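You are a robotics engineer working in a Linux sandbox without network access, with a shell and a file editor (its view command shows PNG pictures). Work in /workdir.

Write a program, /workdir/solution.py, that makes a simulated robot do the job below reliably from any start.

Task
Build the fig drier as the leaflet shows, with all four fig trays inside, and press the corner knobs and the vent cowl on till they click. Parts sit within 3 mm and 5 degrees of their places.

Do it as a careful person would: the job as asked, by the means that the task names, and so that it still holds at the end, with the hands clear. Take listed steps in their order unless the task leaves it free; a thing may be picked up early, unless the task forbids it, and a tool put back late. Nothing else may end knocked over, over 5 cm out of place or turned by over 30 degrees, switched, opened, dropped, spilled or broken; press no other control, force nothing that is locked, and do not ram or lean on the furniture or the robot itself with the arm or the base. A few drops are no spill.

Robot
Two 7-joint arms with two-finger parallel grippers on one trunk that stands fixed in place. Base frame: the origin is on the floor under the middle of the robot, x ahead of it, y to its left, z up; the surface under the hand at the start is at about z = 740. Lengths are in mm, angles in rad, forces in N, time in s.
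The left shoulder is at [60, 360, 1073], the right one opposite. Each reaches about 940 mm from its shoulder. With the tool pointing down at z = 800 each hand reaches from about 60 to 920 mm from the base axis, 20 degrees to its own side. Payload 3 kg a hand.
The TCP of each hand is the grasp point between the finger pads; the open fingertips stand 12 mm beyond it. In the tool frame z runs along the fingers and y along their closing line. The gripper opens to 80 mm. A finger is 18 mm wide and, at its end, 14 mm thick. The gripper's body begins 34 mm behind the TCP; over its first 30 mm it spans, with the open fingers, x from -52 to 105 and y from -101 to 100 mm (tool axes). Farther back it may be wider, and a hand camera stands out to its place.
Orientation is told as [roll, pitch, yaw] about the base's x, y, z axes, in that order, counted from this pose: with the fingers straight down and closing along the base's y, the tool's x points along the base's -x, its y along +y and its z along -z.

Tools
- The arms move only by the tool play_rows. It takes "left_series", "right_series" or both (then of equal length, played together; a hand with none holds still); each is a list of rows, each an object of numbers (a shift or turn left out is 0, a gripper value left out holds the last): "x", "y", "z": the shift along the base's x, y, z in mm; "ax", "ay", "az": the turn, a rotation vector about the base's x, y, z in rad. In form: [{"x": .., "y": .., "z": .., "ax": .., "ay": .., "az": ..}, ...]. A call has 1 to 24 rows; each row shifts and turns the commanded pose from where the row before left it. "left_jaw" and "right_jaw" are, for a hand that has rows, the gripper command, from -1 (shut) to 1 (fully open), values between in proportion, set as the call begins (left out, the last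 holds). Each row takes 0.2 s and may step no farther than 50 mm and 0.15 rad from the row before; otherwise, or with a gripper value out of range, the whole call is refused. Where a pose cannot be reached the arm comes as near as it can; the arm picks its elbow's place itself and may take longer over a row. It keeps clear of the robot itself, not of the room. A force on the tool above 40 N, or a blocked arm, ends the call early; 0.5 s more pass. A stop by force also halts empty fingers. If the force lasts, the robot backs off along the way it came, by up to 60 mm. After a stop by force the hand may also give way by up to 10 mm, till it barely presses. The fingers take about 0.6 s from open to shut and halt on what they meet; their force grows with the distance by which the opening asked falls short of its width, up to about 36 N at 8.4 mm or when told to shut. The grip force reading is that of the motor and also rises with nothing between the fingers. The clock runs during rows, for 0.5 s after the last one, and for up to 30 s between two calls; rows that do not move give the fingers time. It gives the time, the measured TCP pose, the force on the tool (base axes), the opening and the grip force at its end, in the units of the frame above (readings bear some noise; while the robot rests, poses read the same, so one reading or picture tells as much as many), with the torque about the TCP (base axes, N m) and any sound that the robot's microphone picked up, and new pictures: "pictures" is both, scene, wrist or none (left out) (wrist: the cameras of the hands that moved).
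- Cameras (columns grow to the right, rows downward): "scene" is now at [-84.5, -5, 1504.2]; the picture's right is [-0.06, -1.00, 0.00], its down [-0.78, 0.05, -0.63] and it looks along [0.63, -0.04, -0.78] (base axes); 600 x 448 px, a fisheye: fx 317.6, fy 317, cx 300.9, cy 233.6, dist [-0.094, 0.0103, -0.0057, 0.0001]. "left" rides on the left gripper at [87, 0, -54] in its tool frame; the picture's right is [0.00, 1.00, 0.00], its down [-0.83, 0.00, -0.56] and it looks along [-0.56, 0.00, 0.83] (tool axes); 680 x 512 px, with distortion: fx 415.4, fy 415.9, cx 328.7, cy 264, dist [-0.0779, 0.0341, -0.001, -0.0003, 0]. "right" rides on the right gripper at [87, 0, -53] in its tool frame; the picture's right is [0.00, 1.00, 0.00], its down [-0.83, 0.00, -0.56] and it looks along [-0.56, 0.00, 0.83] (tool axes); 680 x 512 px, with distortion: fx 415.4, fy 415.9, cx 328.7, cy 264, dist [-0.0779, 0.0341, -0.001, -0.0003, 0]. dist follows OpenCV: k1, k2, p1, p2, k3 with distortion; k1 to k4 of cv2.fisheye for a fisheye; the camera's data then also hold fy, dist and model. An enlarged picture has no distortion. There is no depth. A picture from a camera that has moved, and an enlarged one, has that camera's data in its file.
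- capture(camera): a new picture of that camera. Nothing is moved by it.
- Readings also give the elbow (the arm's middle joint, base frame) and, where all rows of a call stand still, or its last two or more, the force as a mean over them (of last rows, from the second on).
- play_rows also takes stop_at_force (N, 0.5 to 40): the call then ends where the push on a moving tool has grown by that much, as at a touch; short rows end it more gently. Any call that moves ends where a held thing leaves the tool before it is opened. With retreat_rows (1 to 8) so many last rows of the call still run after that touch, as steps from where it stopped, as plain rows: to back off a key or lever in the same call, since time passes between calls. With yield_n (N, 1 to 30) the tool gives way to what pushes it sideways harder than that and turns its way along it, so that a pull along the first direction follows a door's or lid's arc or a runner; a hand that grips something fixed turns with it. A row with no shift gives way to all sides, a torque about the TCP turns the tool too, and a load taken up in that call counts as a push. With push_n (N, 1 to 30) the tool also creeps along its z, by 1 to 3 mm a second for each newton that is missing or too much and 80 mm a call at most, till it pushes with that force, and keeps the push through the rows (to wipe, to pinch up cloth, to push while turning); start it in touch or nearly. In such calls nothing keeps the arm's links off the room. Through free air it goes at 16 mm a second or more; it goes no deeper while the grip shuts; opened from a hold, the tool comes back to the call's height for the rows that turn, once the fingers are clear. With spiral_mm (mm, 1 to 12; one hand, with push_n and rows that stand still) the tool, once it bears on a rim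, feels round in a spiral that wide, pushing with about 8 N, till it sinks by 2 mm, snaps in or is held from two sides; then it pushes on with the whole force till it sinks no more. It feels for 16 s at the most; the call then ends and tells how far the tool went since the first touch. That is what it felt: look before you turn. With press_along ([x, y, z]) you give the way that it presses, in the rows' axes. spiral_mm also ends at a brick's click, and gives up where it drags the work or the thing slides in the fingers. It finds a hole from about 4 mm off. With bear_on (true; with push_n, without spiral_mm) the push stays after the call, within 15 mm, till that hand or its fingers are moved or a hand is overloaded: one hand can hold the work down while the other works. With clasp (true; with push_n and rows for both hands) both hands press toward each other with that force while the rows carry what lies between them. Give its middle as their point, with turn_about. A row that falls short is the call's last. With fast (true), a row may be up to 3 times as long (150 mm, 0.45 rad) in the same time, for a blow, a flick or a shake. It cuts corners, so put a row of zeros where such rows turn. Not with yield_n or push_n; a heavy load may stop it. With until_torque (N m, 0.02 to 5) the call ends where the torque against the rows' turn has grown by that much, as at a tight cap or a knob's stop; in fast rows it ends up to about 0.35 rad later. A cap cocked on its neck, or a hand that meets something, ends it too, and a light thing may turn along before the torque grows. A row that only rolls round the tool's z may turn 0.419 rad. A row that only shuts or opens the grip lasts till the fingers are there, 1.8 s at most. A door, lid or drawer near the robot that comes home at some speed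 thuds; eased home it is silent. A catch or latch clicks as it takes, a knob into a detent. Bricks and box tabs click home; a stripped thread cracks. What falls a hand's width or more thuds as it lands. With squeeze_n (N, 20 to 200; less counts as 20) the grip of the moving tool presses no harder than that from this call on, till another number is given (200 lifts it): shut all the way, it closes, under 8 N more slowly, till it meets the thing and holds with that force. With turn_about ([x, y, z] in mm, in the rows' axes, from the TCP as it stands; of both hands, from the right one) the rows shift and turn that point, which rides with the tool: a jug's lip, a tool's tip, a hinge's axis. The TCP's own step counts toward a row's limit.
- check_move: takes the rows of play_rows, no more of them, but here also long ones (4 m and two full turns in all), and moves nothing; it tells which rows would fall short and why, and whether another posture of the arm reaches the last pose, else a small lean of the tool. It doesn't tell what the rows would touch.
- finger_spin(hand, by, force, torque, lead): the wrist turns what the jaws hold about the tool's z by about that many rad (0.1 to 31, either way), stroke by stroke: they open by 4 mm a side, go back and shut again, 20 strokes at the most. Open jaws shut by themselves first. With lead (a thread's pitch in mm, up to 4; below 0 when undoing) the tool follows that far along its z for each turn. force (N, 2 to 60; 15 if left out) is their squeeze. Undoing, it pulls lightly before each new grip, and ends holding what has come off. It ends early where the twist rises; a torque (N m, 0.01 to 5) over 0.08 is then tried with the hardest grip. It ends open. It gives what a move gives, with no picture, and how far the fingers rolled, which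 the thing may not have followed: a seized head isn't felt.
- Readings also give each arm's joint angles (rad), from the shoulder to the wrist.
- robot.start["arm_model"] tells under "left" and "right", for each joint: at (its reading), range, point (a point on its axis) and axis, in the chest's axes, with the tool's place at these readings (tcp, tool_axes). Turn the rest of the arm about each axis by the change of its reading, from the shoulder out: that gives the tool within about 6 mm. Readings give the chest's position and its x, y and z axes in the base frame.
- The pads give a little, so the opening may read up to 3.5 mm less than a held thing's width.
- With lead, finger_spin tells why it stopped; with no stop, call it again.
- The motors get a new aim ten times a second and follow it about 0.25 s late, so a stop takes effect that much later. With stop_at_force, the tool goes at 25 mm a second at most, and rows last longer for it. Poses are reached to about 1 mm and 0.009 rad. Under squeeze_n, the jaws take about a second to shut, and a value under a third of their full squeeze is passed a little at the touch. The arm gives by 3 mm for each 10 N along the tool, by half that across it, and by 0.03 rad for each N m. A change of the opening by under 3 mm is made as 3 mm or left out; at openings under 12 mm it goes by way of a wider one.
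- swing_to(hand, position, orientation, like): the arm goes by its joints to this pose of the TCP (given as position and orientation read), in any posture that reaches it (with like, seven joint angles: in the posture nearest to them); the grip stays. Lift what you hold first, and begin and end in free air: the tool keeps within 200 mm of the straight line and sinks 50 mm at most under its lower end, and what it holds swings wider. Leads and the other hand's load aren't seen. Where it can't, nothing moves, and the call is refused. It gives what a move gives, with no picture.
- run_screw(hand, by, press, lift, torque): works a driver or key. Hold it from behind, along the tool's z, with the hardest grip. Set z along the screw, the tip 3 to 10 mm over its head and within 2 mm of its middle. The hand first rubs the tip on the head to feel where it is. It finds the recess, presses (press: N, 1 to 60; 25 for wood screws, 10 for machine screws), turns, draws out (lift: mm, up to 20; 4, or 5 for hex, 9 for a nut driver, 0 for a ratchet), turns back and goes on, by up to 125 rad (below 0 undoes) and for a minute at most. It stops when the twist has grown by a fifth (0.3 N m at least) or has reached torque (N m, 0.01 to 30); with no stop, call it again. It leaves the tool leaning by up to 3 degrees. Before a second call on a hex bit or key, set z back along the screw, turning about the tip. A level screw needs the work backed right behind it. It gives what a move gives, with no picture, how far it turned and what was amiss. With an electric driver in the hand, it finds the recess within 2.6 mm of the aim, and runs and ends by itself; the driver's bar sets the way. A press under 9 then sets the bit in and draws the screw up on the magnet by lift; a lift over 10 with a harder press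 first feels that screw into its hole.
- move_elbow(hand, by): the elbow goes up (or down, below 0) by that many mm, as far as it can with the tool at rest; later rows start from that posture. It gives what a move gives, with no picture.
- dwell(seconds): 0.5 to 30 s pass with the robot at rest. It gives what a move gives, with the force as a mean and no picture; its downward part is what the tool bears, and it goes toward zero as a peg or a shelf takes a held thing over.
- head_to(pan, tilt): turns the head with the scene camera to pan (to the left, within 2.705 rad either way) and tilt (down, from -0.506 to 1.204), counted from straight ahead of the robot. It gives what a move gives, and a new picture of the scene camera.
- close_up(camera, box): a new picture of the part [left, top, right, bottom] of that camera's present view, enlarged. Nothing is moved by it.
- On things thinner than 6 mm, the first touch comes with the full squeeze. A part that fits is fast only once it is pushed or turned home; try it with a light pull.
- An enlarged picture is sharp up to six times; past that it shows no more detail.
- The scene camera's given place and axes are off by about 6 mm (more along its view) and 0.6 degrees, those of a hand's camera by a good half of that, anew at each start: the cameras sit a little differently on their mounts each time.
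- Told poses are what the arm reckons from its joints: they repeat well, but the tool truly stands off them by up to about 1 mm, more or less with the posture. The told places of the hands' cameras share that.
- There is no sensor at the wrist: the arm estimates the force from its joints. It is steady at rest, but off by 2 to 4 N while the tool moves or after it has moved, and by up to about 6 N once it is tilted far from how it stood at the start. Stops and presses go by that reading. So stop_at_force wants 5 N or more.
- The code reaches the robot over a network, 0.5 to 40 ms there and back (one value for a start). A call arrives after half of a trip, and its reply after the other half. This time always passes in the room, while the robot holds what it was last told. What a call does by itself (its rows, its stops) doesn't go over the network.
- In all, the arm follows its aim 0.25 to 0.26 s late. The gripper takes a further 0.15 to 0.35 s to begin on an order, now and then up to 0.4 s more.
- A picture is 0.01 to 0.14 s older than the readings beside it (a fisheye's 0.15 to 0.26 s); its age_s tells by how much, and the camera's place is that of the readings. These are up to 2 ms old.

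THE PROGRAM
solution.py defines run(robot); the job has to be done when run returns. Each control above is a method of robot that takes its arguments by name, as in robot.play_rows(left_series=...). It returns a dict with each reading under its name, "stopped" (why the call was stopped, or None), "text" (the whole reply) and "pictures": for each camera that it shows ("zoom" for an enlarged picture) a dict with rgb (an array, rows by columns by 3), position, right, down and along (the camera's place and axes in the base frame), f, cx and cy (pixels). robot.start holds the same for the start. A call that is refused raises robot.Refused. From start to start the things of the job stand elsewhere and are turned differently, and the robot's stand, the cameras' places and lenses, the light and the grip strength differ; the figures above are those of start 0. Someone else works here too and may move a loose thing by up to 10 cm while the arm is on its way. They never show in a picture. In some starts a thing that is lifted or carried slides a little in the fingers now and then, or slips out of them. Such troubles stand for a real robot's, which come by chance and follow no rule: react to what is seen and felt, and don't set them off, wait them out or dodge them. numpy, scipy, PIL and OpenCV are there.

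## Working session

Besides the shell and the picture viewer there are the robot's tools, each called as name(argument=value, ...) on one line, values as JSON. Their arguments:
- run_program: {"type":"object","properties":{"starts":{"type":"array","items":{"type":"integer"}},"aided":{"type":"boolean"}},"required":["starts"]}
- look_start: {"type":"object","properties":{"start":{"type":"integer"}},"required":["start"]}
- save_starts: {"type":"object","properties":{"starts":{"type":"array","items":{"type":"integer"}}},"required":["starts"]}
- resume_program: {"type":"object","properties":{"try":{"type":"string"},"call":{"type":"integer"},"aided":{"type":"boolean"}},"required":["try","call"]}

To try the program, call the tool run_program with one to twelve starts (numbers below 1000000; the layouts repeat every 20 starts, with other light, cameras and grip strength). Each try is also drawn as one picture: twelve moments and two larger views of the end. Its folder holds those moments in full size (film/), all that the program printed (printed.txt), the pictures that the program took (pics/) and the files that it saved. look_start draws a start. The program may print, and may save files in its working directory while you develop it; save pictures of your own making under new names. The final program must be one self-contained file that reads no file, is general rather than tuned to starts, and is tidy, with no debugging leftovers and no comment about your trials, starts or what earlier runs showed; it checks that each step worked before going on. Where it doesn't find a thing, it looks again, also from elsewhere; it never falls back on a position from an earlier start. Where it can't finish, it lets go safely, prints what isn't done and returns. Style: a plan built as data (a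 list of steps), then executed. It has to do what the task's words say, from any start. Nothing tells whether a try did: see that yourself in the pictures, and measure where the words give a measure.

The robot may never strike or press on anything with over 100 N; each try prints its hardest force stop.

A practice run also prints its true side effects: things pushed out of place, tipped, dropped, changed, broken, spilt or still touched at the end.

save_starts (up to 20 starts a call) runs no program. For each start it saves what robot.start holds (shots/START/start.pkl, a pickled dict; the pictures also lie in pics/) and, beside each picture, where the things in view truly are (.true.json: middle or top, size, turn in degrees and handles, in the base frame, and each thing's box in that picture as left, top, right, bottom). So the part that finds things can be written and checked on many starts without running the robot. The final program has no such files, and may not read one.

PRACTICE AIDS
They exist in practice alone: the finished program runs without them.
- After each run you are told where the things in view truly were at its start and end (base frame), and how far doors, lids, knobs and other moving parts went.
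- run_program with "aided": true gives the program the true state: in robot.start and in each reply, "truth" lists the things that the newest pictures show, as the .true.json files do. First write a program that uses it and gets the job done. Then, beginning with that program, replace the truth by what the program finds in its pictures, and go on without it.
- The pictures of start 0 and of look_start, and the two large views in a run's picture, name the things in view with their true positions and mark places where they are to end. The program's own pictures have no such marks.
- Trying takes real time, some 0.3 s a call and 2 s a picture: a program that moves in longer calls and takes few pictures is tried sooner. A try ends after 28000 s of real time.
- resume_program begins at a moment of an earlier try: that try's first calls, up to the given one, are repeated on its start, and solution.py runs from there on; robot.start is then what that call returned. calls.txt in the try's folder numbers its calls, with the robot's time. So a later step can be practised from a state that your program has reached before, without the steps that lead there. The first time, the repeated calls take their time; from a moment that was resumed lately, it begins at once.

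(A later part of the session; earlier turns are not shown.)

```bash
cd /workdir && cat src/40_finding.py src/50_kinds.py src/60_arm.py
```

```text
# ---------------------------------------------------------------- finding parts by their colours


def ramp(value, low, high):
    return np.clip((value - low) / (high - low), 0, 1).astype(np.float32)


def chroma(image, floor):
    """Red over green, green over blue and the brightness, as logarithms."""
    logs = np.log(image + floor)
    return np.dstack([logs[..., 0] - logs[..., 1], logs[..., 1] - logs[..., 2], logs[..., 1]])


def tones(image):
    """For each pixel, how much it has each of the parts' colours, judged against the table's grey."""
    sample = image[::4, ::4].reshape(-1, 3)
    sample = sample[sample[:, 1] > 0.37 * np.percentile(sample[:, 1], 95)]
    casts, grey = chroma(sample, 6.0)[0, :, :2], np.full(3, 150.0)
    for width in (0.3, 0.15, 0.1):
        near = (np.abs(casts - chroma(grey, 6.0)[0, 0, :2]) < width).all(1)
        if near.sum() > 50:
            grey = np.median(sample[near], 0)
    red, yellow, light = np.moveaxis(chroma(image / grey, 0.08), 2, 0)
    warm = ramp(red + 0.25 * yellow, 0.1, 0.22) * ramp(red, 0.02, 0.1) * ramp(light, -1.8, -1.3)
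    maps = {"red": ramp(red, 0.33, 0.48), "warm": warm, "green": ramp(-red, 0.1, 0.22),
            "wood": warm * ramp(-red, -0.6, -0.45), "brown": ramp(red, 0.12, 0.22) * ramp(-light, 0.05, 0.25),
            "dark": ramp(-light, 0.2, 0.7) * (1 - warm), "light": ramp(light, -0.4, -0.1) * (1 - warm),
            "table": ramp(light, -0.6, -0.3) * ramp(-light, -0.32, -0.18) * (1 - warm)}
    return {**maps, **{"not " + name: 1 - value for name, value in maps.items()}}


def circle(radius, z, count=8):
    return [(radius * math.cos(turn), radius * math.sin(turn), z) for turn in np.arange(count) * 2 * math.pi / count]


def spread_out(z, *points):
    return [(x, y, z) for point in points for x, y in set(both(*point))]


# Colours that a part shows, and where. The first entry holds however the part is turned.
# Round parts have their x toward the camera.
BASE_MARKS = [("dark", circle(36, 18, 6)), ("wood", spread_out(18, (70, 0), (0, 62), (100, 0), (0, 82))),
              ("dark", spread_out(18, (54, 46))), ("wood", spread_out(18, (102, 50), (60, 84), (102, 84))),
              ("not wood", spread_out(18, (56, 25), (25, 48)))]
ROOF_MARKS = [("red", circle(55, 8, 6)), ("red", spread_out(8, (94, 77), (94, 30), (40, 77))),
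              ("not red", circle(15, 24, 6)), ("not red", spread_out(8, (114, 50), (60, 97)))]
TRAY_MARKS = [("red", circle(6, 15, 4)), ("red", spread_out(15, (42, 0), (42, 34))),
              ("not red", spread_out(15, (0, 34), (21, 17), (21, 40))),
              ("red", spread_out(15, (36, 34), (48, 34), (42, 28), (42, 40))),
              ("wood", spread_out(18, (66.5, 0), (66.5, 40), (0, 57), (40, 57)))]
RACK_MARKS = [("not light", circle(12, 100, 4)), ("green", spread_out(144, (25, 0))),
              ("green", spread_out(144, (25, 40), (25, 72))), ("wood", spread_out(163, (80, 0), (80, 40), (80, 74))),
              ("green", [point for z in (40, 80, 120) for point in spread_out(z, (25, 75))]),
              ("not light", spread_out(18, (100, 84), (50, 84), (0, 84)))]
KNOB_MARKS = [("brown", [(0, 0, 10)]), ("brown", [(0, 7, 10), (0, -7, 10), (8, 0, 6), (-3, 0, 17)]),
              ("not warm", [(0, 18, 10), (0, -18, 10), (22, 0, 0), (-20, 0, 20)]),
              ("not warm", [(14, 15, 2), (14, -15, 2), (-14, 15, 18), (-14, -15, 18)]),
              ("table", circle(34, 8))]
COWL_MARKS = [("dark", [(17, y, 15) for y in (-8, -4, 0, 4, 8)]), ("light", circle(12, 30, 6)),
              ("table", [(0, 32, 10), (0, -32, 10), (30, 0, 0), (20, 24, 0), (20, -24, 0), (-32, 0, 26)]),
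              ("not dark", [(17, y, 15) for y in (-34, -28, 28, 34)]), ("not warm", circle(26, 12))]
LEAST_LIKENESS = 0.15


def likeness(views, marks, spots):
    """How well the views show these marks at each spot (x, y, z, yaw); unseen marks count half."""
    score = np.ones(len(spots))
    for tone, points in marks:
        alive = np.flatnonzero(score > 0.1)
        x, y, z = np.array(points, float).T
        cos, sin = np.cos(spots[alive, 3:]), np.sin(spots[alive, 3:])
        places = spots[alive, None, :3] + np.dstack([cos * x - sin * y, sin * x + cos * y, z + 0 * cos])
        total, seen = np.full(places.shape[:2], 0.005), np.full(places.shape[:2], 0.01)
        for view in views:
            pixels = view.pixels(places)
            inside = view.inside(pixels)
            total[inside] += view.tone(tone)[tuple(pixels[inside].round().astype(int).T[::-1])]
            seen += inside
        score[alive] *= (total / seen).mean(1)
    return score * (score > 0.1)


def search(views, kind, low, high, z, cell=3.0):
    """Poses between two corners at which the views show a kind's colours, each with its score."""
    x, y = (grid.ravel() for grid in np.mgrid[low[0]:high[0]:cell, low[1]:high[1]:cell])
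    eye = views[0].pose[:3, 3]
    spots = np.c_[x, y, z + 0 * x, np.arctan2(eye[1] - y, eye[0] - x)]
    spots = spots[np.any([view.inside(view.pixels(spots[:, :3])) for view in views], axis=0)]
    spots = spots[likeness(views, kind.marks[:1], spots) > 0.4]
    if not kind.round:
        turns = np.arange(0, math.pi, math.radians(5))
        spots = np.c_[np.repeat(spots[:, :3], len(turns), 0), np.tile(turns, len(spots))]
    score = np.concatenate([likeness(views, kind.marks, some) for some in np.array_split(spots, 1 + len(spots) // 50000)])
    found = []
    while len(found) < 12 and score.max(initial=0) > LEAST_LIKENESS:
        best = spots[score.argmax()]
        offsets = np.c_[spots[:, :3] - best[:3], wrapped(spots[:, 3] - best[3], math.pi)]
        distance = np.linalg.norm(offsets[:, :2], axis=1)
        weight = np.maximum(score - 0.8 * score.max(), 0) * (distance < 15) * (np.abs(offsets[:, 3]) < 0.3)
        found.append((at(*(best + weight @ offsets / weight.sum())), float(score.max())))
        score = score * (distance > kind.spacing)
    return found


# ---------------------------------------------------------------- the parts of the kit


@dataclass(eq=False)
class Kind:
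    """How a kind of part looks, how it is held and how it goes in."""
    name: str
    count: int
    shape: Shape
    marks: list = None                           # its colours, if it is looked for on the table
    spacing: float = 150.0                       # how near two of them can lie
    round: bool = False
    grips: list = field(default_factory=list)    # the hand's poses in the part's frame
    width: float = 0.0                           # between the fingers
    opening: float = 80.0                        # of the fingers as they come down on it
    play: tuple = (3.0, 0.8, 3.0, 0.02, 0.05, 0.01)  # in the fingers, along and about the hand's axes
    entries: list = field(default_factory=list)  # ways into its seat: its poses, counted from the seat
    last: np.ndarray = field(default_factory=at)  # its pose as it is let go, counted from the seat
    least_agreement: float = 0.25
    least_merit: float = 0.1
    room: float = 10.0                           # that it needs beside the drier to be picked up


def round_grips(height, count=24):
    return [at(z=height, yaw=turn) for turn in np.arange(count) * 2 * math.pi / count]


def rail_grips(offsets, height):
    """Across the top rail, from its middle toward the camera's end."""
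    return [at(0, side * offset, height, -side * QUARTER) for offset in offsets for side in (1, -1)]


def straight_entry(height, depth):
    return [[at(z=height + 3), at(z=height - depth)]]


def leaning_entry(side):
    """A screen has no chamfer: one corner dips into its groove, then the edge, then the screen is set upright."""
    return [at(side * across, along, FRAME_HEIGHT - depth) @ motion([0, 0, 0, -rake, side * lean, 0]) @ at(-4 * side, -77)
            for across, along, depth, lean, rake in ((2.0, 75.0, -3.0, 0.2, 0.03), (2.0, 75.0, 2.0, 0.2, 0.03),
                                                     (2.0, 78.2, 2.0, 0.2, 0.03), (2.0, 78.2, 2.0, 0.2, 0.0),
                                                     (4.7, 78.0, 2.5, 0.2, 0.0), (4.7, 77.5, 4.5, 0.1, 0.0),
                                                     (4.2, 77.0, 8.0, 0.0, 0.0))]


ROUND_PLAY = (1.0, 0.8, 1.5, 0.005, 0.03, 1e-4)
BASES = Kind("drier base", 1, BASE, BASE_MARKS)
RACKS = Kind("rack", 1, RACK, RACK_MARKS, least_agreement=0.1, least_merit=0.04)
ROOFS = Kind("drier roof", 1, ROOF, ROOF_MARKS, grips=round_grips(22.5, 4), width=36, opening=60,
             play=(1.0, 0.8, 2.0, 0.02, 0.05, 0.05), entries=straight_entry(PEG_ABOVE, 6))
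TRAYS = Kind("fig tray", 4, TRAY, TRAY_MARKS, 100, width=TRAY_WALL, opening=28, play=(3.0, 0.8, 3.0, 0.05, 0.05, 0.02),
             grips=[at(0, side * (TRAY_DEPTH - TRAY_WALL) / 2, 17, yaw) for side in (1, -1) for yaw in (0, math.pi)],
             entries=[[at(y=152, z=4), at(y=112, z=4)]], last=at(y=42))
KNOBS = Kind("corner knob", 4, KNOB, KNOB_MARKS, 24, True, round_grips(15), 22, 42, ROUND_PLAY,
             straight_entry(PEG_ABOVE - ROOF_HEIGHT, 5), least_merit=0.2, room=55)
COWLS = Kind("vent cowl", 1, COWL, COWL_MARKS, 40, True, round_grips(28), 42, 62, ROUND_PLAY,
             straight_entry(SPIGOT, 5), least_merit=0.12, room=45)
FRAMES = Kind("side frame", 2, FRAME, grips=rail_grips((20, 40), 136), width=16, opening=40,
              entries=straight_entry(PEG_BELOW, 6))
SCREENS = Kind("fly screen", 2, SCREEN, grips=rail_grips((0, 15, 30), 140), width=8, opening=28,
               entries=[leaning_entry(1), leaning_entry(-1)])
ON_TABLE = (ROOFS, BASES, RACKS, TRAYS, KNOBS, COWLS)

# Where the parts belong, in the base's frame; its +y is the front.
EAVES = BASE_HEIGHT + FRAME_HEIGHT
FRAME_SEATS = [at(POST_X, 0, BASE_HEIGHT, math.pi), at(-POST_X, 0, BASE_HEIGHT)]
BACK_SEAT, FRONT_SEAT = (at(0, y, BASE_HEIGHT, QUARTER) for y in (-GROOVE_Y, GROOVE_Y))
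TRAY_SEATS = [at(z=BASE_HEIGHT + top) for top in RUNNER_TOPS]
ROOF_SEAT = at(z=EAVES)
KNOB_SEATS = [at(x, y, EAVES + ROOF_HEIGHT) for x, y in both(POST_X, POST_Y)]
COWL_SEAT = at(z=EAVES + COLLAR_TOP - SPIGOT)


@dataclass(eq=False)
class Part:
    """A part with its last known pose; once it is built in, seat is its pose on the base."""
    kind: Kind
    pose: np.ndarray
    seat: np.ndarray = None

    def points(self):
        return moved(self.pose, self.kind.shape.points[::2])


# ---------------------------------------------------------------- an arm with its hand and camera

HAND_TO_WRIST, WRIST_OFFSET, ARM_LENGTH = 210.0, 88.0, 719.0
ROLL_MIDDLE, ROLL_RANGE = 0.785, 2.8
GIVE = 0.3          # mm that the arm gives along the tool for each newton
LEAST_TURN = 0.006  # the arm follows neither smaller turns nor shifts of less than a whole millimetre
MOST_ROWS = 24


class Setback(Exception):
    """Something did not work out; the step may be tried again."""


def row_of(step):
    return dict(zip(("x", "y", "z", "ax", "ay", "az"), map(float, step)))


class Arm:
    def __init__(self, robot, name, side):
        self.robot, self.name, self.side = robot, name, side
        self.shoulder = np.array([60.0, 360.0 * side, 1073.0])
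        self.rest = at(330, 620 * side, 1050)
        self.read(robot.start)
        self.lens = View(robot.start["pictures"][name])
        self.mount = inverse(self.pose) @ self.lens.told
        self.mount_error = self.posture_error = IDENTITY
        self.load = self.grip = None
        self.clicks = 0

    def read(self, reply):
        self.reply = reply
        self.pose = at(*reply[self.name + "_position"])
        self.pose[:3, :3] = Rotation.from_euler("xyz", reply[self.name + "_orientation"]).as_matrix()
        self.opening = reply[self.name + "_width"]
        self.force = np.array(reply[self.name + "_wrist_force"])

    # What the arm can reach

    def wrist(self, pose):
        flange = moved(pose, (0, 0, HAND_TO_WRIST))
        outward = flange - self.shoulder
        outward -= pose[:3, 2] * (outward @ pose[:3, 2])
        return flange - WRIST_OFFSET * outward / np.linalg.norm(outward)

    def slack(self, pose):
        """How much farther the arm could stretch."""
        return ARM_LENGTH - float(np.linalg.norm(self.wrist(pose) - self.shoulder))

    def easy_yaw(self, pose):
        """The yaw at which the last joint is in the middle of its range."""
        x, y = pose[:2, 3] - self.shoulder[:2]
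        return math.atan2(y, x) - self.side * ROLL_MIDDLE

    def roll(self, pose):
        return wrapped(yaw_of(pose) - self.easy_yaw(pose))

    def twist(self, pose):
        """How far the hand is turned from facing away from the shoulder."""
        return abs(self.roll(pose) - self.side * ROLL_MIDDLE)

    def reaches(self, pose, spare=6.0):
        return self.slack(pose) > spare and abs(self.roll(pose)) < ROLL_RANGE - 0.15

    def within_reach(self, pose):
        for _ in range(3):
            inward = self.shoulder[:2] - pose[:2, 3]
            pose = at(*(max(0.0, 3.0 - self.slack(pose)) * inward / np.linalg.norm(inward))) @ pose
        return pose

    # Moving

    def way(self, start, goal, stride, turn=0.14):
        """Evenly spaced poses after start up to goal, turning the way that the last joint allows."""
        ends = []
        for pose in (start, goal):
            yaw = self.easy_yaw(pose) + self.roll(pose)
            ends.append(np.r_[step_of(pose @ at(yaw=-yaw)), yaw])
        change = ends[1] - ends[0]
        count = math.ceil(max(np.linalg.norm(change[:3]) / stride, np.linalg.norm(change[3:]) / turn, 1))
        return [self.within_reach(motion(step) @ at(yaw=step[6])) for step in np.linspace(*ends, count + 1)[1:]]

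    def play(self, rows, **options):
        """Plays the rows; returns why they were stopped, if they were."""
        self.posture_error = IDENTITY
        for first in range(0, len(rows), MOST_ROWS):
            self.read(self.robot.play_rows(**{self.name + "_series": rows[first:first + MOST_ROWS]}, **options))
            self.clicks += "click" in self.reply["text"].lower()
            if self.load and self.opening < self.load.kind.width - 4:
                raise Setback(f"the {self.let_go().kind.name} slipped out of the fingers")
            if self.reply["stopped"]:
                return self.reply["stopped"]
        return None

    def move(self, *goals, start=None, stride=40.0, **options):
        """Goes through the goals, or, given a start, makes the steps that would lead from there through them."""
        poses = [self.pose if start is None else start]
        for goal in goals:
            poses += self.way(poses[-1], goal, stride)
        return self.play([row_of([*(after - before)[:3, 3], *step_of(after @ inverse(before))[3:]])
                          for before, after in zip(poses, poses[1:])], **options)

    def go(self, *goals, stride=40.0):
        """A move through free air."""
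        stopped = self.move(*goals, stride=stride)
        if stopped:
            raise Setback(f"the {self.name} arm was {stopped}")

    def lift(self, height, stride=10.0):
        self.go(raised(self.pose, height), stride=stride)

    def feel(self, shift, force=7.0, stride=3.0):
        """A slow shift that ends at a touch; returns whether it did."""
        return bool(self.move(at(*shift) @ self.pose, stride=stride, stop_at_force=force))

    def press(self, depth, force):
        """Presses down with up to this force on something that yields by this depth, and eases off."""
        start, travel = self.pose[2, 3], depth + force * GIVE
        if not self.move(raised(self.pose, -travel), stride=1.5):
            self.lift(max(0.0, travel - (start - self.pose[2, 3])))

    def settle(self, goal, point=(0.0, 0.0, 0.0)):
        """Goes to the goal and corrects the pose until a point of the hand is where the goal has it."""
        self.go(goal, stride=20.0)
        for may_turn in (True, True, False, False):
            turn = step_of(goal @ inverse(self.pose))[3:]
            turn *= may_turn * (np.abs(turn) > LEAST_TURN)
            lever = moved(motion([0, 0, 0, *turn]), self.pose[:3, :3] @ point)
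            shift = np.round(0.85 * (moved(goal, point) - self.pose[:3, 3] - lever))
            if not (turn.any() or shift.any()):
                return
            self.play([row_of([*shift, *turn])])

    def set_jaws(self, opening):
        if abs(opening - self.opening) > 2:
            self.play([{"x": 0.0}] * 2, **{self.name + "_jaw": opening / 40.0 - 1.0})

    def held(self):
        """The pose of the part in the hand."""
        return self.pose @ self.grip

    def let_go(self):
        part = self.load
        part.pose, self.load, self.grip = self.held(), None, None
        self.set_jaws(part.kind.opening)
        return part

    # Looking

    def looking_at(self, point, distance, yaw, pitch=0.0):
        """The hand's pose that has a point before its camera, well below the fingers in the picture."""
        turned = at(yaw=yaw) @ pitched(pitch)
        return at(*(point - moved(turned @ self.mount, distance * np.array([0.0, -0.17, 0.985])))) @ turned

    def look(self, points):
        """An enlarged picture of these points."""
        error = self.mount_error @ self.posture_error
        self.lens.pose = self.pose @ self.mount @ error
        return View(self.robot.close_up(camera=self.name, box=self.lens.box_around(points))["pictures"]["zoom"], error)

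    def fingers(self):
        """The fingers, as things that hide others from the hand's camera."""
        return [(Shape(meshes=hand_shape(self.opening).boxes[:6]), self.pose)]
```

```bash
cd /workdir && cat src/70_bench.py
```

```text
# ---------------------------------------------------------------- the table and what is on it

TABLE_Z = 740.0
AREA = np.array([[490.0, -720.0], [960.0, 720.0]])
ON_A_PLANE = (6.0, 6.0, 0.7, 0.002, 0.002, 0.06)
LOOSELY_SEATED = (3.0, 3.0, 3.0, 0.02, 0.02, 0.02)
DRIER_PLAY = (3.0, 3.0, 0.7, 0.003, 0.003, 0.02)
BETWEEN_THE_ARMS = (1.2, 1.2, 1.2, 0.002, 0.002, 0.003)
SLIDES = [(x, 0, z, 0, pitch, 0) for pitch in (0, 0.07, -0.07, 0.15, -0.15) for x, z in ((0, -6), (7, 0), (-7, 0), (0, 6))]
SMALL_TURNS = np.linspace(-0.5, 0.5, 21)
CLEAR_SIGHT = 0.42


def around(pose, radius, height=0.0):
    return moved(upright(pose), circle(radius, 0.0, 12) + circle(radius, height, 12))


def surroundings(shape, pose, margin):
    """The corners of a box that holds the shape with a margin."""
    return moved(pose, list(itertools.product(*zip(shape.points.min(0) - margin, shape.points.max(0) + margin))))


class Bench:
    """Knows where the parts are, finds them again and moves the hands among them."""

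    def __init__(self, robot):
        self.robot = robot
        self.left, self.right = Arm(robot, "left", 1), Arm(robot, "right", -1)
        self.parts = []
        self.table_z = TABLE_Z
        self.head_error = IDENTITY
        self.building = False

    def other(self, arm):
        return self.left if arm is self.right else self.right

    def all_of(self, kind):
        return [part for part in self.parts if part.kind is kind]

    def loose(self, kind):
        return [part for part in self.all_of(kind) if part.seat is None]

    @property
    def base(self):
        return self.all_of(BASES)[0]

    def drier(self):
        """What is built so far. The trays lie too loosely in it to be measured by."""
        built = [(part.kind.shape, part.seat) for part in self.parts if part.seat is not None]
        return Shape.joined([(BASE, IDENTITY)] + [member for member in built if member[0] is not TRAY],
                            [member for member in built if member[0] is TRAY])

    def put_base_at(self, pose):
        self.base.pose = pose
        for part in self.parts:
            if part.seat is not None:
                part.pose = pose @ part.seat

    def standing(self, *but):
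        return [part for part in self.parts if part not in (*but, self.left.load, self.right.load)]

    # Moving about

    def is_clear(self, arm, pose, opening, points, margin=4.0):
        """Whether hand and forearm keep off the points, and off the table, in this pose."""
        hand = hand_shape(round(opening))
        wrist = arm.wrist(pose)
        forearm = (arm.shoulder - wrist) / np.linalg.norm(arm.shoulder - wrist)
        offsets = points - wrist
        off_forearm = np.linalg.norm(offsets - np.clip(offsets @ forearm, 0, 380)[:, None] * forearm, axis=1)
        return (moved(pose, hand.points)[:, 2].min() > self.table_z and off_forearm.min(initial=99) > 62
                and not hand.contains(moved(inverse(pose), points), margin))

    def obstacles(self, *but):
        return np.vstack([part.points() for part in self.standing(*but)])

    def overhead(self, arm, pose):
        """The pose straight above this one from which the hand and its load pass over everything."""
        hang = 25.0
        if arm.load:
            hang = max(hang, pose[2, 3] - moved(pose @ arm.grip, arm.load.kind.shape.points)[:, 2].min())
        top = max([self.table_z + 185] + [part.points()[:, 2].max() for part in self.standing()])
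        return raised(pose, max(0.0, top + hang + 25 - pose[2, 3]))

    def post(self, arm):
        """The pose from which an idle hand watches the drier."""
        return arm.looking_at(moved(self.base.pose, (0, 0, 150)), 520, -1.0 * arm.side, -0.45)

    def withdraw(self, arm, place):
        if misfit_of(arm.pose, place)[0] > 40:
            arm.go(self.overhead(arm, arm.pose), place)

    def travel(self, arm, goal):
        """Up, across and down to the goal, the other hand having withdrawn."""
        other = self.other(arm)
        watches = self.building and other.side * (self.post(other)[1, 3] - goal[1, 3]) > 120
        self.withdraw(other, self.post(other) if watches else other.rest)
        if apart(arm.pose, goal) < 30 and abs(arm.roll(goal) - arm.roll(arm.pose)) < 0.15:
            arm.go(goal)
        else:
            arm.go(self.overhead(arm, arm.pose), self.overhead(arm, goal), goal)

    def park(self):
        for arm in sorted((self.left, self.right), key=lambda arm: -arm.side * arm.pose[1, 3]):
            self.withdraw(arm, arm.rest)

    # The head's camera

    def head_views(self):
        self.park()
        lens = View(self.robot.head_to(pan=0.0, tilt=0.8)["pictures"]["scene"], self.head_error)
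        boxes = [lens.box_around(around(at(AREA[:, 0].mean(), y, self.table_z), 230, 60)) for y in (440, 0, -440)]
        return [View(self.robot.close_up(camera="scene", box=box)["pictures"]["zoom"], self.head_error)
                for box in boxes]

    def is_taken(self, kind, pose, others):
        """Whether a part of this kind could not stand there for the others."""
        core = moved(pose, circle(0.2 * kind.spacing, 0.0))
        return any(other.kind.shape.gap(moved(inverse(other.pose), core)) < 0 for other in others)

    def candidates(self, views, kind, low, high, others, blockers=()):
        """The places at which the views show a part of this kind, the likeliest first."""
        shape, found = FULL_RACK if kind is RACKS else kind.shape, []
        for guess, alike in search(views, kind, low, high, self.table_z):
            if not self.is_taken(kind, guess, others):
                starts = [(0, shift, 0, 0, 0, 0) for shift in (-20, -10, 0, 10, 20)] if kind is RACKS else (None,)
                pose, agreement = fit(views, shape, guess, ON_A_PLANE, blockers, starts=starts)
                if agreement > kind.least_agreement:
                    found.append((upright(pose), alike * agreement))
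        return [pose for pose, merit in sorted(found, key=lambda entry: -entry[1]) if merit > kind.least_merit]

    def survey(self, views=None):
        """Finds anew all that lies loose on the table."""
        views = views or self.head_views()
        kinds = [kind for kind in ON_TABLE if not (kind is BASES and self.building or kind is RACKS and self.all_of(RACKS))]
        self.parts = [part for part in self.parts if part.kind not in kinds or part.seat is not None
                      or part not in self.standing()]
        for kind in kinds:
            self.enter(kind, self.candidates(views, kind, *AREA, self.standing()))

    def enter(self, kind, poses):
        for pose in poses:
            if len(self.all_of(kind)) < kind.count and not self.is_taken(kind, pose, self.standing()):
                if kind is BASES and pose[1, 1] < pose[0, 1]:
                    pose = pose @ at(yaw=math.pi)  # its front is the opening that faces the left arm
                self.parts.append(Part(kind, pose))
                if kind is RACKS:
                    self.parts += [Part(FRAMES, pose @ place) for place in FRAMES_IN_RACK]
                    self.parts += [Part(SCREENS, pose @ place) for place in SCREENS_IN_RACK]

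    # The hands' cameras

    def blockers(self, arm, part):
        return arm.fingers() + [(other.kind.shape, other.pose) for other in self.standing(part)
                                if apart(other.pose, part.pose) < 330 and other.kind is not RACKS]

    def view_of(self, arm, part, radius):
        points = part.kind.shape.points
        return arm.look(around(part.pose, np.linalg.norm(points[:, :2], axis=1).max() + radius, points[:, 2].max()))

    def note(self, part, pose):
        """Notes a part's new pose, turned as like the old one as its symmetry allows."""
        turn = yaw_of(part.pose) - yaw_of(pose)
        part.pose = pose @ at(yaw=turn if part.kind.round else turn - wrapped(turn, math.pi))

    def sight(self, arm, part, slip=0.0):
        """Measures a loose part at its last place; returns whether it is still there."""
        kind, view = part.kind, self.view_of(arm, part, 15)
        spread = ON_A_PLANE if self.is_on_table(part) else (6, 6, 1, 0.005, 0.02, 0.02)
        starts = [(x, y, 0, 0, 0, 0) for x in {-slip, 0, slip} for y in {-slip, 0, slip}]
        pose, agreement = fit([view], kind.shape, part.pose, spread, self.blockers(arm, part), starts=starts)
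        if agreement > CLEAR_SIGHT:
            self.note(part, pose)
        return agreement > CLEAR_SIGHT

    def is_on_table(self, part):
        return part.kind.marks is not None and abs(part.pose[2, 3] - self.table_z) < 8

    def visit(self, arm, part, yaw=0.0):
        """Looks for a loose part from high up, where it is seen even if it has been moved."""
        kind, spot = part.kind, part.pose[:2, 3]
        self.travel(arm, self.overhead(arm, at(*part.pose[:3, 3], yaw) @ at(x=-60)))
        if not self.is_on_table(part):
            return self.sight(arm, part, 6.0)
        others = [other for other in self.standing(part) if apart(other.pose, part.pose) > kind.spacing / 2]
        poses = self.candidates([self.view_of(arm, part, 120)], kind, spot - 125, spot + 125, others,
                                self.blockers(arm, part))
        if poses:
            self.note(part, min(poses, key=lambda pose: apart(pose, part.pose)))
        return bool(poses)

    def sight_load(self, arm):
        """Measures how the part lies in the hand, with the hand's own camera."""
        kind = arm.load.kind
        view = arm.look(surroundings(kind.shape, arm.held(), 10))
        step, traces = adjust([(view, kind.shape, arm.fingers())],
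                              lambda step: [arm.pose @ motion(step) @ arm.grip], kind.play)
        if agreement_of(traces) > CLEAR_SIGHT:
            arm.grip = motion(step) @ arm.grip

    def find_drier(self, arm):
        """Finds the drier again after it has been moved."""
        shape, guess = self.drier(), self.base.pose
        view = arm.look(surroundings(shape, guess, 110))
        pose, agreement = max((fit([view], shape, pose, ON_A_PLANE) for pose in scan(view, shape, guess, 130, SMALL_TURNS)),
                              key=lambda result: result[1])
        if agreement < CLEAR_SIGHT:
            raise Setback("the drier is not where it was")
        self.put_base_at(pose)

    def measure(self, arm, part):
        """Measures the drier and a part at it together, with both hands' cameras; returns the part's pose on the base."""
        watcher, kind, shape = self.other(arm), part.kind, self.drier()
        guess = arm.held() if part is arm.load else part.pose
        pivot, play = (arm.pose, kind.play) if part is arm.load else (guess, LOOSELY_SEATED)
        near = arm.look(surroundings(kind.shape, guess, 30))
        far = watcher.look(np.vstack([surroundings(shape, self.base.pose, 0), surroundings(kind.shape, guess, 0)]))

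        def place(unknowns):
            base = self.base.pose
            drier, pose = base @ motion(unknowns[:6]), pivot @ motion(unknowns[6:12]) @ inverse(pivot) @ guess
            skew = base @ motion(unknowns[12:]) @ inverse(base)
            return drier, pose, skew @ drier, skew @ pose

        def attempt(start):
            drier, pose = place(start)[:2]
            hiding = ((near, arm.fingers()), (far, [(hand_shape(arm.opening), arm.pose)]))
            sights = [(view, *seen) for view, hand in hiding
                      for seen in ((shape, hand + [(kind.shape, pose)]), (kind.shape, hand + [(shape, drier)]))]
            unknowns, traces = adjust(sights, place, (*DRIER_PLAY, *play, *BETWEEN_THE_ARMS), start=start)
            return agreement_of(traces[1::2]), agreement_of(traces[::2]), unknowns

        seen, drier_seen, unknowns = attempt(np.zeros(18))
        if drier_seen < CLEAR_SIGHT:
            self.find_drier(watcher)
            seen, drier_seen, unknowns = attempt(np.zeros(18))
        for slide in SLIDES:
            if seen < 1.3 * CLEAR_SIGHT:
                seen, drier_seen, unknowns = max(attempt(np.r_[unknowns[:6], slide, unknowns[12:]]),
                                                 (seen, drier_seen, unknowns), key=lambda result: result[0])
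        if min(seen, drier_seen) < CLEAR_SIGHT:
            raise Setback(f"the {kind.name} is not seen at the drier")
        drier, pose, skewed, _ = place(unknowns)
        watcher.posture_error = inverse(far.told @ watcher.mount_error) @ drier @ inverse(skewed) @ far.pose
        self.put_base_at(drier)
        if part is arm.load:
            arm.grip = inverse(arm.pose) @ pose
        else:
            part.pose = pose
        return inverse(drier) @ pose

    def calibrate_hand(self, arm, part):
        """Finds how the hand's camera truly sits, from one part seen from several sides."""
        shape, guess, seen = part.kind.shape, part.pose, []
        for yaw, pitch in ((0, 0), (-1.2, 0), (0, 0.4), (1.57, 0), (2.3, 0.2), (3.0, 0)):
            arm.go(arm.looking_at(guess[:3, 3], 305, -arm.side * yaw, pitch))
            view = arm.look(moved(guess, 1.3 * shape.points))
            pose, _ = fit([view], shape, guess, (10, 10, 3, 0.001, 0.001, 0.03), reaches=(12, 8, 6, 4, 3, 2),
                          starts=[(x, y, 0, 0, 0, 0) for x in (-9, 0, 9) for y in (-9, 0, 9)])
            pose, agreement = fit([view], shape, pose, (5, 5, 5, 0.02, 0.02, 0.02), reaches=(2, *FINE))
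            if agreement < part.kind.least_agreement:
                raise Setback(f"the {part.kind.name} was lost from sight")
            seen.append((view.told, inverse(view.pose) @ pose))

        def misfit(unknowns):
            back = inverse(guess @ at(*unknowns[6:]))
            errors = [step_of(back @ told @ motion(unknowns[:6]) @ local) for told, local in seen]
            return np.r_[(errors / np.array([0.3, 0.3, 0.4, 0.002, 0.002, 0.002])).ravel(),
                         unknowns[:3] / 3, unknowns[3:6] / 0.005]

        result = least_squares(misfit, np.zeros(10), x_scale=[1, 1, 1, 0.01, 0.01, 0.01, 1, 1, 1, 0.01], loss="soft_l1")
        if np.abs(result.fun).max() > 8:
            raise Setback(f"the views of the {part.kind.name} do not agree")
        arm.mount_error = motion(result.x[:6])
        part.pose = guess @ at(*result.x[6:])

    def calibrate_head(self, views, known):
        """Finds how the head's camera truly sits, from parts that the hands have measured."""
        pairs = []
        for part in known:
            spot = part.pose[:2, 3]
            for pose in self.candidates(views, part.kind, spot - 40, spot + 40, [])[:1]:
                turn = yaw_of(part.pose) - yaw_of(pose)
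                corners = [(x, y, 10) for x, y in both(70, 60)]
                pairs.append((moved(pose @ at(yaw=turn - wrapped(turn, math.pi)), corners), moved(part.pose, corners)))
        if not pairs:
            raise Setback("the head's camera does not show what the hands saw")
        seen, true = (np.vstack(points) for points in zip(*pairs))
        view = views[1]
        told = view.told

        def rays(camera, points):
            local = moved(inverse(camera), points)
            return local / np.linalg.norm(local, axis=1, keepdims=True)

        def misfit(step):
            camera = told @ motion(step)
            return np.r_[1000 * (rays(camera, true) - rays(view.pose, seen)).ravel(), step[:3] / 6, step[3:] / 0.01]

        step = least_squares(misfit, np.zeros(6), x_scale=[1, 1, 1, 0.001, 0.001, 0.001]).x
        self.head_error = motion(step)
        return [View(view.picture, self.head_error) for view in views]
```

```bash
cd /workdir && cat src/80_builder.py
```

```text
# ---------------------------------------------------------------- the job

TILTS = (0.0, 0.1, -0.1, 0.2, -0.2, 0.3, -0.3, 0.4, -0.4, 0.5, -0.5)
NUDGES = [(0.0, 0.0), (0.0, 0.0), (0.8, 0.0), (-0.8, 0.0), (0.0, 0.8), (0.0, -0.8)]
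FINGERTIP = 12.0    # beyond the grasp point
FINGER_BACK = 53.0  # from the grasp point to the back of a fully open finger


def seatings(kind, seat):
    """The poses in which a part fills its seat."""
    count = 24 if kind.round else 1 if kind in (FRAMES, TRAYS) else 2
    return [seat @ at(yaw=turn) for turn in np.arange(count) * 2 * math.pi / count]


class Builder(Bench):
    def __init__(self, robot):
        super().__init__(robot)
        self.measured = []
        self.known_area = None

    def find(self, kind):
        """The loose parts of a kind; looks for them if none is known."""
        if not self.loose(kind):
            self.survey()
        if not self.loose(kind):
            self.sweep(kind)
        if not self.loose(kind):
            raise Setback(f"no {kind.name} was found")
        return self.loose(kind)

    def sweep(self, kind):
        """Looks over the table with the hands' cameras for what the head's does not show."""
        for arm, y, yaw in ((self.right, -440, 0), (self.right, -200, 0), (self.right, -560, 0.8),
                            (self.left, 0, -0.5), (self.left, 230, 0), (self.left, 480, 0)):
            for x in (700, 500):
                if len(self.all_of(kind)) == kind.count:
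                    return
                self.travel(arm, at(x, y, 1040, yaw))
                view = arm.look(around(at(x + 100, y, self.table_z), 400))
                self.enter(kind, self.candidates([view], kind, *AREA, self.standing(), arm.fingers()))

    # Getting ready

    def calibrate(self, hand, kind):
        arm = getattr(self, hand)
        part = max(self.find(kind), key=lambda part: arm.slack(part.pose))
        if not self.visit(arm, part):
            self.survey()
            raise Setback(f"the {kind.name} is not where it was")
        self.calibrate_hand(arm, part)
        self.measured.append(part)

    def take_stock(self):
        self.table_z = float(np.mean([part.pose[2, 3] for part in self.measured]))
        self.parts = []
        self.survey(self.calibrate_head(self.head_views(), self.measured))
        for kind in ON_TABLE:
            if len(self.all_of(kind)) < kind.count:
                self.sweep(kind)
            if not self.all_of(kind):
                raise Setback(f"no {kind.name} was found")
        points = self.obstacles()
        self.known_area = np.array([points[:, :2].min(0), points[:, :2].max(0)])

    # Choosing how to take a part

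    def pickings(self, arm, part, tilts=(0.0,), obstacles=None):
        """The grips by which the arm can take the part where it lies."""
        points = self.obstacles(part) if obstacles is None else obstacles
        for tilt in tilts:
            for grip in part.kind.grips:
                grip = raised(grip, 6 * abs(tilt)) @ pitched(tilt)
                pose = part.pose @ grip
                if arm.reaches(pose) and self.is_clear(arm, pose, part.kind.opening, points):
                    yield grip

    @staticmethod
    def placings(arm, kind, base, seat, grip, spare=6.0):
        """The poses on the base, each with its way in, by which the arm can seat a part that it holds by this grip."""
        return [(pose, entry) for pose in seatings(kind, seat) for entry in kind.entries
                if all(arm.reaches(base @ pose @ shift @ grip, spare) for shift in (entry[0], entry[-1], kind.last))]

    @staticmethod
    def turned_for_seat(kind, grip):
        """A tray is alike both ways round; the wall that is held becomes its front."""
        return at(yaw=math.pi) @ grip if kind is TRAYS and grip[1, 3] < 0 else grip

    def best_option(self, kind, seat):
        """The arm, part and grip by which a part goes straight from where it lies to the seat."""
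        options = []
        for arm in (self.left,) if kind is TRAYS else (self.right, self.left):
            for part in self.find(kind):
                for grip in self.pickings(arm, part):
                    pose, held = part.pose @ grip, self.turned_for_seat(kind, grip)
                    ends = [self.base.pose @ end @ held for end, _ in self.placings(arm, kind, self.base.pose, seat, held)]
                    if ends:
                        slack = min(arm.slack(pose), max(map(arm.slack, ends)), 25)
                        cost = 8 * (arm.twist(pose) + min(map(arm.twist, ends))) - slack + 2 * apart(grip, IDENTITY)
                        options.append((cost + 0.05 * apart(part.pose, self.base.pose), arm, part, grip))
        return min(options, key=lambda option: option[0])[1:] if options else None

    # Taking and putting down

    def is_still_there(self, arm, part, grip):
        """Looks at the part from above; returns whether it lies as was thought."""
        before = part.pose
        if not self.visit(arm, part, yaw_of(before @ grip)):
            self.parts.remove(part) if part.kind.marks else None
            self.survey()
            return False
        return apart(before, part.pose) < 12 and abs(wrapped(yaw_of(before) - yaw_of(part.pose))) < 0.15

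    def pick(self, arm, part, grip):
        kind, before = part.kind, part.pose
        arm.set_jaws(kind.opening)
        arm.go(self.overhead(arm, part.pose @ grip), raised(part.pose @ grip, 35))
        if not self.sight(arm, part) or apart(before, part.pose) > 6:
            raise Setback(f"the {kind.name} is not where it was")
        goal = part.pose @ grip
        arm.settle(raised(goal, 22))
        if arm.feel((0, 0, -22), 8, stride=5) and arm.pose[2, 3] > goal[2, 3] + 2:
            raise Setback(f"the fingers met something beside the {kind.name}")
        arm.set_jaws(0)
        if abs(arm.opening - kind.width) > 4:
            arm.set_jaws(kind.opening)
            raise Setback(f"the fingers missed the {kind.name}")
        arm.load, arm.grip = part, inverse(self.turned_for_seat(kind, grip))
        part.pose = goal @ arm.grip
        arm.lift(30)

    def take(self, kind, seat):
        """Picks up a part for this seat; returns the arm that holds it."""
        for arm in (self.left, self.right):
            if arm.load and arm.load.kind is kind:
                return arm
        for _ in range(8):
            option = self.best_option(kind, seat)
            if option is None:
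                self.bring_nearer(kind, seat)
            elif self.is_still_there(*option):
                self.pick(*option)
                return option[0]
        raise Setback(f"no {kind.name} could be taken")

    def put_down(self, arm, spot):
        self.travel(arm, raised(spot, 25) @ inverse(arm.grip))
        self.sight_load(arm)
        arm.settle(raised(spot, 20) @ inverse(arm.grip))
        arm.feel((0, 0, -22), 6, stride=2)
        part = arm.let_go()
        part.pose = upright(part.pose, spot[2, 3])
        arm.lift(35)

    def free_spots(self, part, keep_off=()):
        """Places on the table for a part, the nearest first, that keep clear of the base's coming poses."""
        kind, (low, high) = part.kind, self.known_area
        others = self.standing(part)
        points = self.obstacles(part)
        spots = [at(x, y, self.table_z, yaw) for x in np.arange(low[0], high[0], 15) for y in np.arange(low[1], high[1], 15)
                 for yaw in ((0.0,) if kind.round else (0.0, QUARTER))]
        for spot in sorted(spots, key=lambda spot: apart(spot, part.pose)):
            outline = moved(spot, kind.shape.points[::3])
            if ((outline[:, :2] > low) & (outline[:, :2] < high)).all() \
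                    and all(BASE.gap(moved(inverse(pose), outline)) > kind.room + 10 for pose in keep_off) \
                    and not self.is_taken(kind, spot, others) \
                    and kind.shape.gap(moved(inverse(spot), points)) > (35 if kind.round else 15):
                yield spot

    def shift(self, part, spots):
        """Sets a part down at the first of the spots to which one of the arms can carry it."""
        points = self.obstacles(part)
        holds = [(arm, grip) for tilt in TILTS for arm in (self.right, self.left)
                 for grip in sorted(self.pickings(arm, part, (tilt,), points),
                                    key=lambda grip: arm.twist(part.pose @ grip))][:12]
        for spot in spots if holds else ():
            for (arm, grip), pose in itertools.product(holds, seatings(part.kind, spot)):
                if arm.reaches(pose @ grip, 15) and self.is_clear(arm, pose @ grip, part.kind.opening, points) \
                        and abs(arm.roll(pose @ grip) - arm.roll(part.pose @ grip)) < (0.6 if part.kind.round else 9):
                    if self.is_still_there(arm, part, grip):
                        self.pick(arm, part, grip)
                        self.put_down(arm, pose @ grip @ inverse(self.turned_for_seat(part.kind, grip)))
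                    return True
        return False

    def bring_nearer(self, kind, seat):
        """Moves a part to a place from which an arm can take it to the seat."""
        def serves(spot):
            stand_in = Part(kind, spot)
            return any(self.placings(arm, kind, self.base.pose, seat, self.turned_for_seat(kind, grip))
                       for arm in (self.right, self.left) for grip in self.pickings(arm, stand_in, obstacles=points))

        for part in sorted(self.find(kind), key=lambda part: apart(part.pose, self.base.pose)):
            points = self.obstacles(part)
            if kind.round:
                spots = [self.base.pose @ ROOF_SEAT @ at(x, y, ROOF_HEIGHT) for x, y in ((62, 0), (-62, 0), (0, 54), (0, -54))]
                spots.sort(key=lambda spot: spot[0, 3])
            else:
                spots = self.free_spots(part, [self.base.pose])
            if kind.marks and self.shift(part, filter(serves, spots)):
                return
        raise Setback(f"no {kind.name} can be reached")

    # The base

    def is_workable(self, base, spare):
        """Whether the right arm reaches all that it has to build on a base in this pose."""
        jobs = [(FRAMES, seat) for seat in FRAME_SEATS] + [(SCREENS, BACK_SEAT), (SCREENS, FRONT_SEAT), (ROOFS, ROOF_SEAT)]
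        return all(any(self.placings(self.right, kind, base, seat, grip, spare) for grip in kind.grips[:2])
                   for kind, seat in jobs)

    def track(self, site):
        """The base's poses on its straight way to the site."""
        return [at(*(share * (site - self.base.pose)[:3, 3])) @ self.base.pose for share in np.linspace(0, 1, 9)]

    def in_the_way(self, site, spare):
        backs = [inverse(pose) for pose in self.track(site)]
        found = []
        for part in self.standing(self.base):
            if apart(part.pose, site) < 300 or apart(part.pose, self.base.pose) < 300:
                points = part.points()[::2]
                gaps = [BASE.gap(moved(back, points)) for back in backs]
                if min(gaps) < min(spare, gaps[0] - 1) or gaps[-1] < part.kind.room + spare - 8:
                    found.append(part)
        return found

    def choose_site(self):
        """The handiest place to build at, and the parts that have to make way for it."""
        base, options = self.base.pose, []
        depth = base[0, 3] - self.base.points()[:, 0].min()
        edge = self.known_area[0, 0] + depth
        for x, y in itertools.product(np.arange(edge - 30, 760, 10), base[1, 3] + np.arange(-120, 121, 10)):
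            site = at(x, y, base[2, 3], yaw_of(base))
            beyond = sum(self.right.slack(site @ raised(seat, 30)) < 15 for seat in KNOB_SEATS)
            options.append((apart(site, base) + 5 * max(0.0, edge - x) + 50 * beyond, site))
        best = (math.inf, None, [])
        for cost, site in sorted(options, key=lambda option: option[0]):
            if cost < best[0] and self.is_workable(site, 22):
                hindrances = self.in_the_way(site, 12)
                cost += sum(250 if part.kind in (TRAYS, KNOBS, COWLS) else math.inf for part in hindrances)
                if cost < best[0]:
                    best = (cost, site, hindrances)
        if best[1] is None:
            raise Setback("there is no room to build the drier")
        return best[1:]

    def press_point(self, site):
        """An arm and its pose on the base, in the base's frame, for drawing the base to the site."""
        base, points = self.base.pose, self.obstacles(self.base)
        for tilt, lead, arm in itertools.product(TILTS, (15, 40), (self.right, self.left)):
            for turn in (0, 0.4, -0.4, 0.8, -0.8, math.pi):
                yaw = arm.easy_yaw(base) + arm.side * ROLL_MIDDLE
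                pose = at(*base[:3, 3], yaw) @ at(-lead, 0, BASE_HEIGHT + 12.4 + 6 * abs(tilt), turn) @ pitched(tilt)
                hold = inverse(base) @ pose
                if all(arm.reaches(place @ hold, 15) and self.is_clear(arm, place @ hold, 80, points, 10)
                       for place in self.track(site)):
                    return arm, hold
        raise Setback("the base cannot be reached")

    def draw_base(self, site):
        """Presses the open fingers on the base and slides it to the site."""
        arm, hold = self.press_point(site)
        before = self.base.pose
        arm.set_jaws(80)
        self.travel(arm, raised(before @ hold, 45))
        if not self.sight(arm, self.base) or apart(before, self.base.pose) > 10:
            return
        arm.go(raised(self.base.pose @ hold, 8))
        if not arm.feel((0, 0, -14), 6, stride=2):
            raise Setback("the fingers did not meet the base")
        arm.lift(-20 * GIVE, stride=2)
        shift = (site - self.base.pose)[:3, 3] * (1, 1, 0)
        arm.go(at(*shift) @ arm.pose, stride=10)
        arm.lift(40)
        self.put_base_at(at(*shift) @ self.base.pose)

    def site_base(self):
        """Draws the base to where both arms reach all of the drier, after clearing the way."""
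        drawn = False
        for _ in range(10):
            if not self.visit(max((self.left, self.right), key=lambda arm: arm.slack(self.base.pose)), self.base):
                self.survey()
                continue
            site, hindrances = self.choose_site()
            near = apart(site, self.base.pose) < (30 if drawn else 5)
            if near and self.is_workable(self.base.pose, 12) and not self.in_the_way(self.base.pose, 4):
                self.building = True
                return
            for part in hindrances:
                if not self.shift(part, self.free_spots(part, self.track(site))):
                    raise Setback(f"there is no room for the {part.kind.name}")
            if not hindrances:
                self.draw_base(site)
                drawn = True
        raise Setback("the base is not within reach")

    # Building

    def line_up(self, arm, seat):
        """Brings the held part before its seat and measures both; returns its pose on the base and its way in."""
        kind = arm.load.kind
        for _ in range(5):
            base, grip = self.base.pose, inverse(arm.grip)
            placings = self.placings(arm, kind, base, seat, grip, 2)
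            if not placings:
                raise Setback(f"the {kind.name} cannot be brought to its place")
            pose, entry = min(placings, key=lambda placing: arm.twist(base @ placing[0] @ grip)
                              - 1e-3 * arm.slack(base @ placing[0] @ placing[1][0] @ grip))
            start = pose @ at(*entry[0][:3, 3])
            goal = raised(base @ start @ grip, 12)
            self.travel(arm, goal if apart(arm.pose, goal) < 30 else self.overhead(arm, goal))
            offset = (self.measure(arm, arm.load) - start)[:3, 3]
            if np.linalg.norm(offset[:2]) < 8 and offset[2] < 50:
                return pose, entry
        raise Setback(f"the {kind.name} cannot be lined up")

    def engage(self, arm, seat):
        """Brings the held part some way into its seat; returns the pose on the base that it is to have."""
        for nudge in NUDGES:
            pose, entry = self.line_up(arm, seat)
            way = [self.base.pose @ at(*nudge) @ pose @ shift @ inverse(arm.grip) for shift in entry]
            arm.settle(way[0], arm.grip[:3, 3])
            arm.move(*way[1:], start=way[0], stride=3.0 if arm.load.kind is TRAYS else 1.5, stop_at_force=10)
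            error = step_of(inverse(pose @ entry[-1]) @ self.measure(arm, arm.load))
            if np.linalg.norm(error[:2]) < 4 and error[2] < 2.5 and np.linalg.norm(error[3:5]) < 0.04:
                return pose
            back = (way[0] - way[-1])[:3, 3] if arm.load.kind is TRAYS else (0, 0, 15)
            arm.go(at(*back) @ arm.pose, stride=8)
        raise Setback(f"the {arm.load.kind.name} does not go in")

    def shift_to(self, arm, pose):
        """The shift that takes the held part to a pose on the base."""
        return (self.base.pose @ pose - arm.held())[:3, 3]

    def is_seated(self, arm, part, pose, height=1.5):
        error = step_of(inverse(pose) @ self.measure(arm, part))
        return np.linalg.norm(error[:2]) < 2.6 and abs(error[2]) < height and np.linalg.norm(error[3:5]) < 0.05

    def press_with_fingertips(self, arm, part, force):
        """Shuts the fingers above a part that they have just let go and presses it down."""
        arm.set_jaws(0)
        if arm.feel((0, 0, -40), 6, stride=2):
            arm.press(2.0, force)
        arm.lift(25)

    def stand_in(self, kind, seat):
        """Lowers a side frame, a screen or the roof into its seat."""
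        arm = self.take(kind, seat)
        pose = self.engage(arm, seat)
        for _ in range(4):
            level = self.base.pose @ raised(pose, (inverse(self.base.pose) @ arm.held())[2, 3] - pose[2, 3])
            if kind is SCREENS:
                arm.settle(level @ inverse(arm.grip))
            above_trays = self.base.pose[2, 3] + TRAY_SEATS[-1][2, 3] + TRAY_HEIGHT + FINGERTIP + 3
            depth = self.shift_to(arm, pose)[2] - 1.0
            if seat is FRONT_SEAT:
                depth = max(depth, above_trays - arm.pose[2, 3])
            if not arm.feel((0, 0, depth), 10, stride=4) or self.is_seated(arm, arm.load, pose, 5.0):
                break
        else:
            arm.go(self.overhead(arm, arm.pose), stride=10)
            raise Setback(f"the {kind.name} jams")
        part = arm.let_go()
        part.pose = self.base.pose @ pose
        arm.lift(30)
        if not self.is_seated(arm, part, pose):
            self.press_with_fingertips(arm, part, 10)
            if not self.is_seated(arm, part, pose):
                raise Setback(f"the {kind.name} does not sit in its place")
        part.seat = pose

    def slide_in(self, seat):
        """Slides a tray in on its runners as far as the hand goes, then pushes it to the middle."""
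        arm = self.take(TRAYS, seat)
        self.engage(arm, seat)
        if arm.feel(self.shift_to(arm, raised(seat @ TRAYS.last, 4)), 8, stride=5):
            if np.linalg.norm(self.shift_to(arm, seat @ TRAYS.last)) > 8:
                arm.go(at(*self.shift_to(arm, seat @ TRAYS.entries[0][0])) @ arm.pose, stride=10)
                raise Setback("the tray catches on the frames")
        arm.feel((0, 0, self.shift_to(arm, seat)[2]), 6, stride=1.5)
        part = arm.let_go()
        arm.lift(18)
        self.push_tray(arm, part, seat)

    def push_tray(self, arm, part, seat):
        """Pushes a tray that lies on its runners to the middle with the back of an open finger."""
        yaw = math.pi * round(yaw_of(inverse(self.base.pose) @ arm.pose) / math.pi)

        def behind(distance, height=0.0):
            return self.base.pose @ seat @ at(0, distance + TRAY_DEPTH / 2 + FINGER_BACK, TRAY_HEIGHT + height, yaw)

        out = (inverse(self.base.pose) @ part.pose)[1, 3]
        arm.go(behind(out + 8, 18), stride=20)
        arm.set_jaws(80)
        aim = -0.3
        for _ in range(4):
            arm.settle(behind(out + 6))
            arm.feel((behind(aim) - arm.pose)[:3, 3], 8, stride=4)
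            reached = (inverse(behind(0)) @ arm.pose)[1, 3] * math.cos(yaw)
            arm.go(behind(reached + 5), behind(reached + 5, 60), stride=15)
            part.pose = self.base.pose @ seat @ at(y=max(reached, 0.0))
            error = step_of(inverse(seat) @ self.measure(arm, part))
            if abs(error[2]) > 3 or np.linalg.norm(error[3:]) > 0.07:
                raise Setback("the tray is not on its runners")
            out = error[1]
            if out < 1.8:
                part.seat = seat
                return
            aim = min(aim, reached - out)
        raise Setback("the tray does not go in")

    def press_on(self, kind, seat):
        """Presses a knob or the cowl home until it clicks."""
        arm = self.take(kind, seat)
        clicks = arm.clicks
        pose = self.engage(arm, seat)
        for force in (8, 16, 24, 32):
            if arm.clicks == clicks:
                arm.press(max(0.0, -self.shift_to(arm, pose)[2]), force)
        part = arm.let_go()
        arm.lift(30)
        if arm.clicks == clicks:
            self.press_with_fingertips(arm, part, 30)
        if not self.is_seated(arm, part, pose) or arm.clicks == clicks:
            raise Setback(f"the {kind.name} has not clicked home")
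        part.seat = pose

    def finish(self):
        """Puts back what a hand still holds and takes the hands clear."""
        for arm in (self.left, self.right):
            if arm.load:
                self.put_down(arm, arm.load.pose)
        self.park()
```

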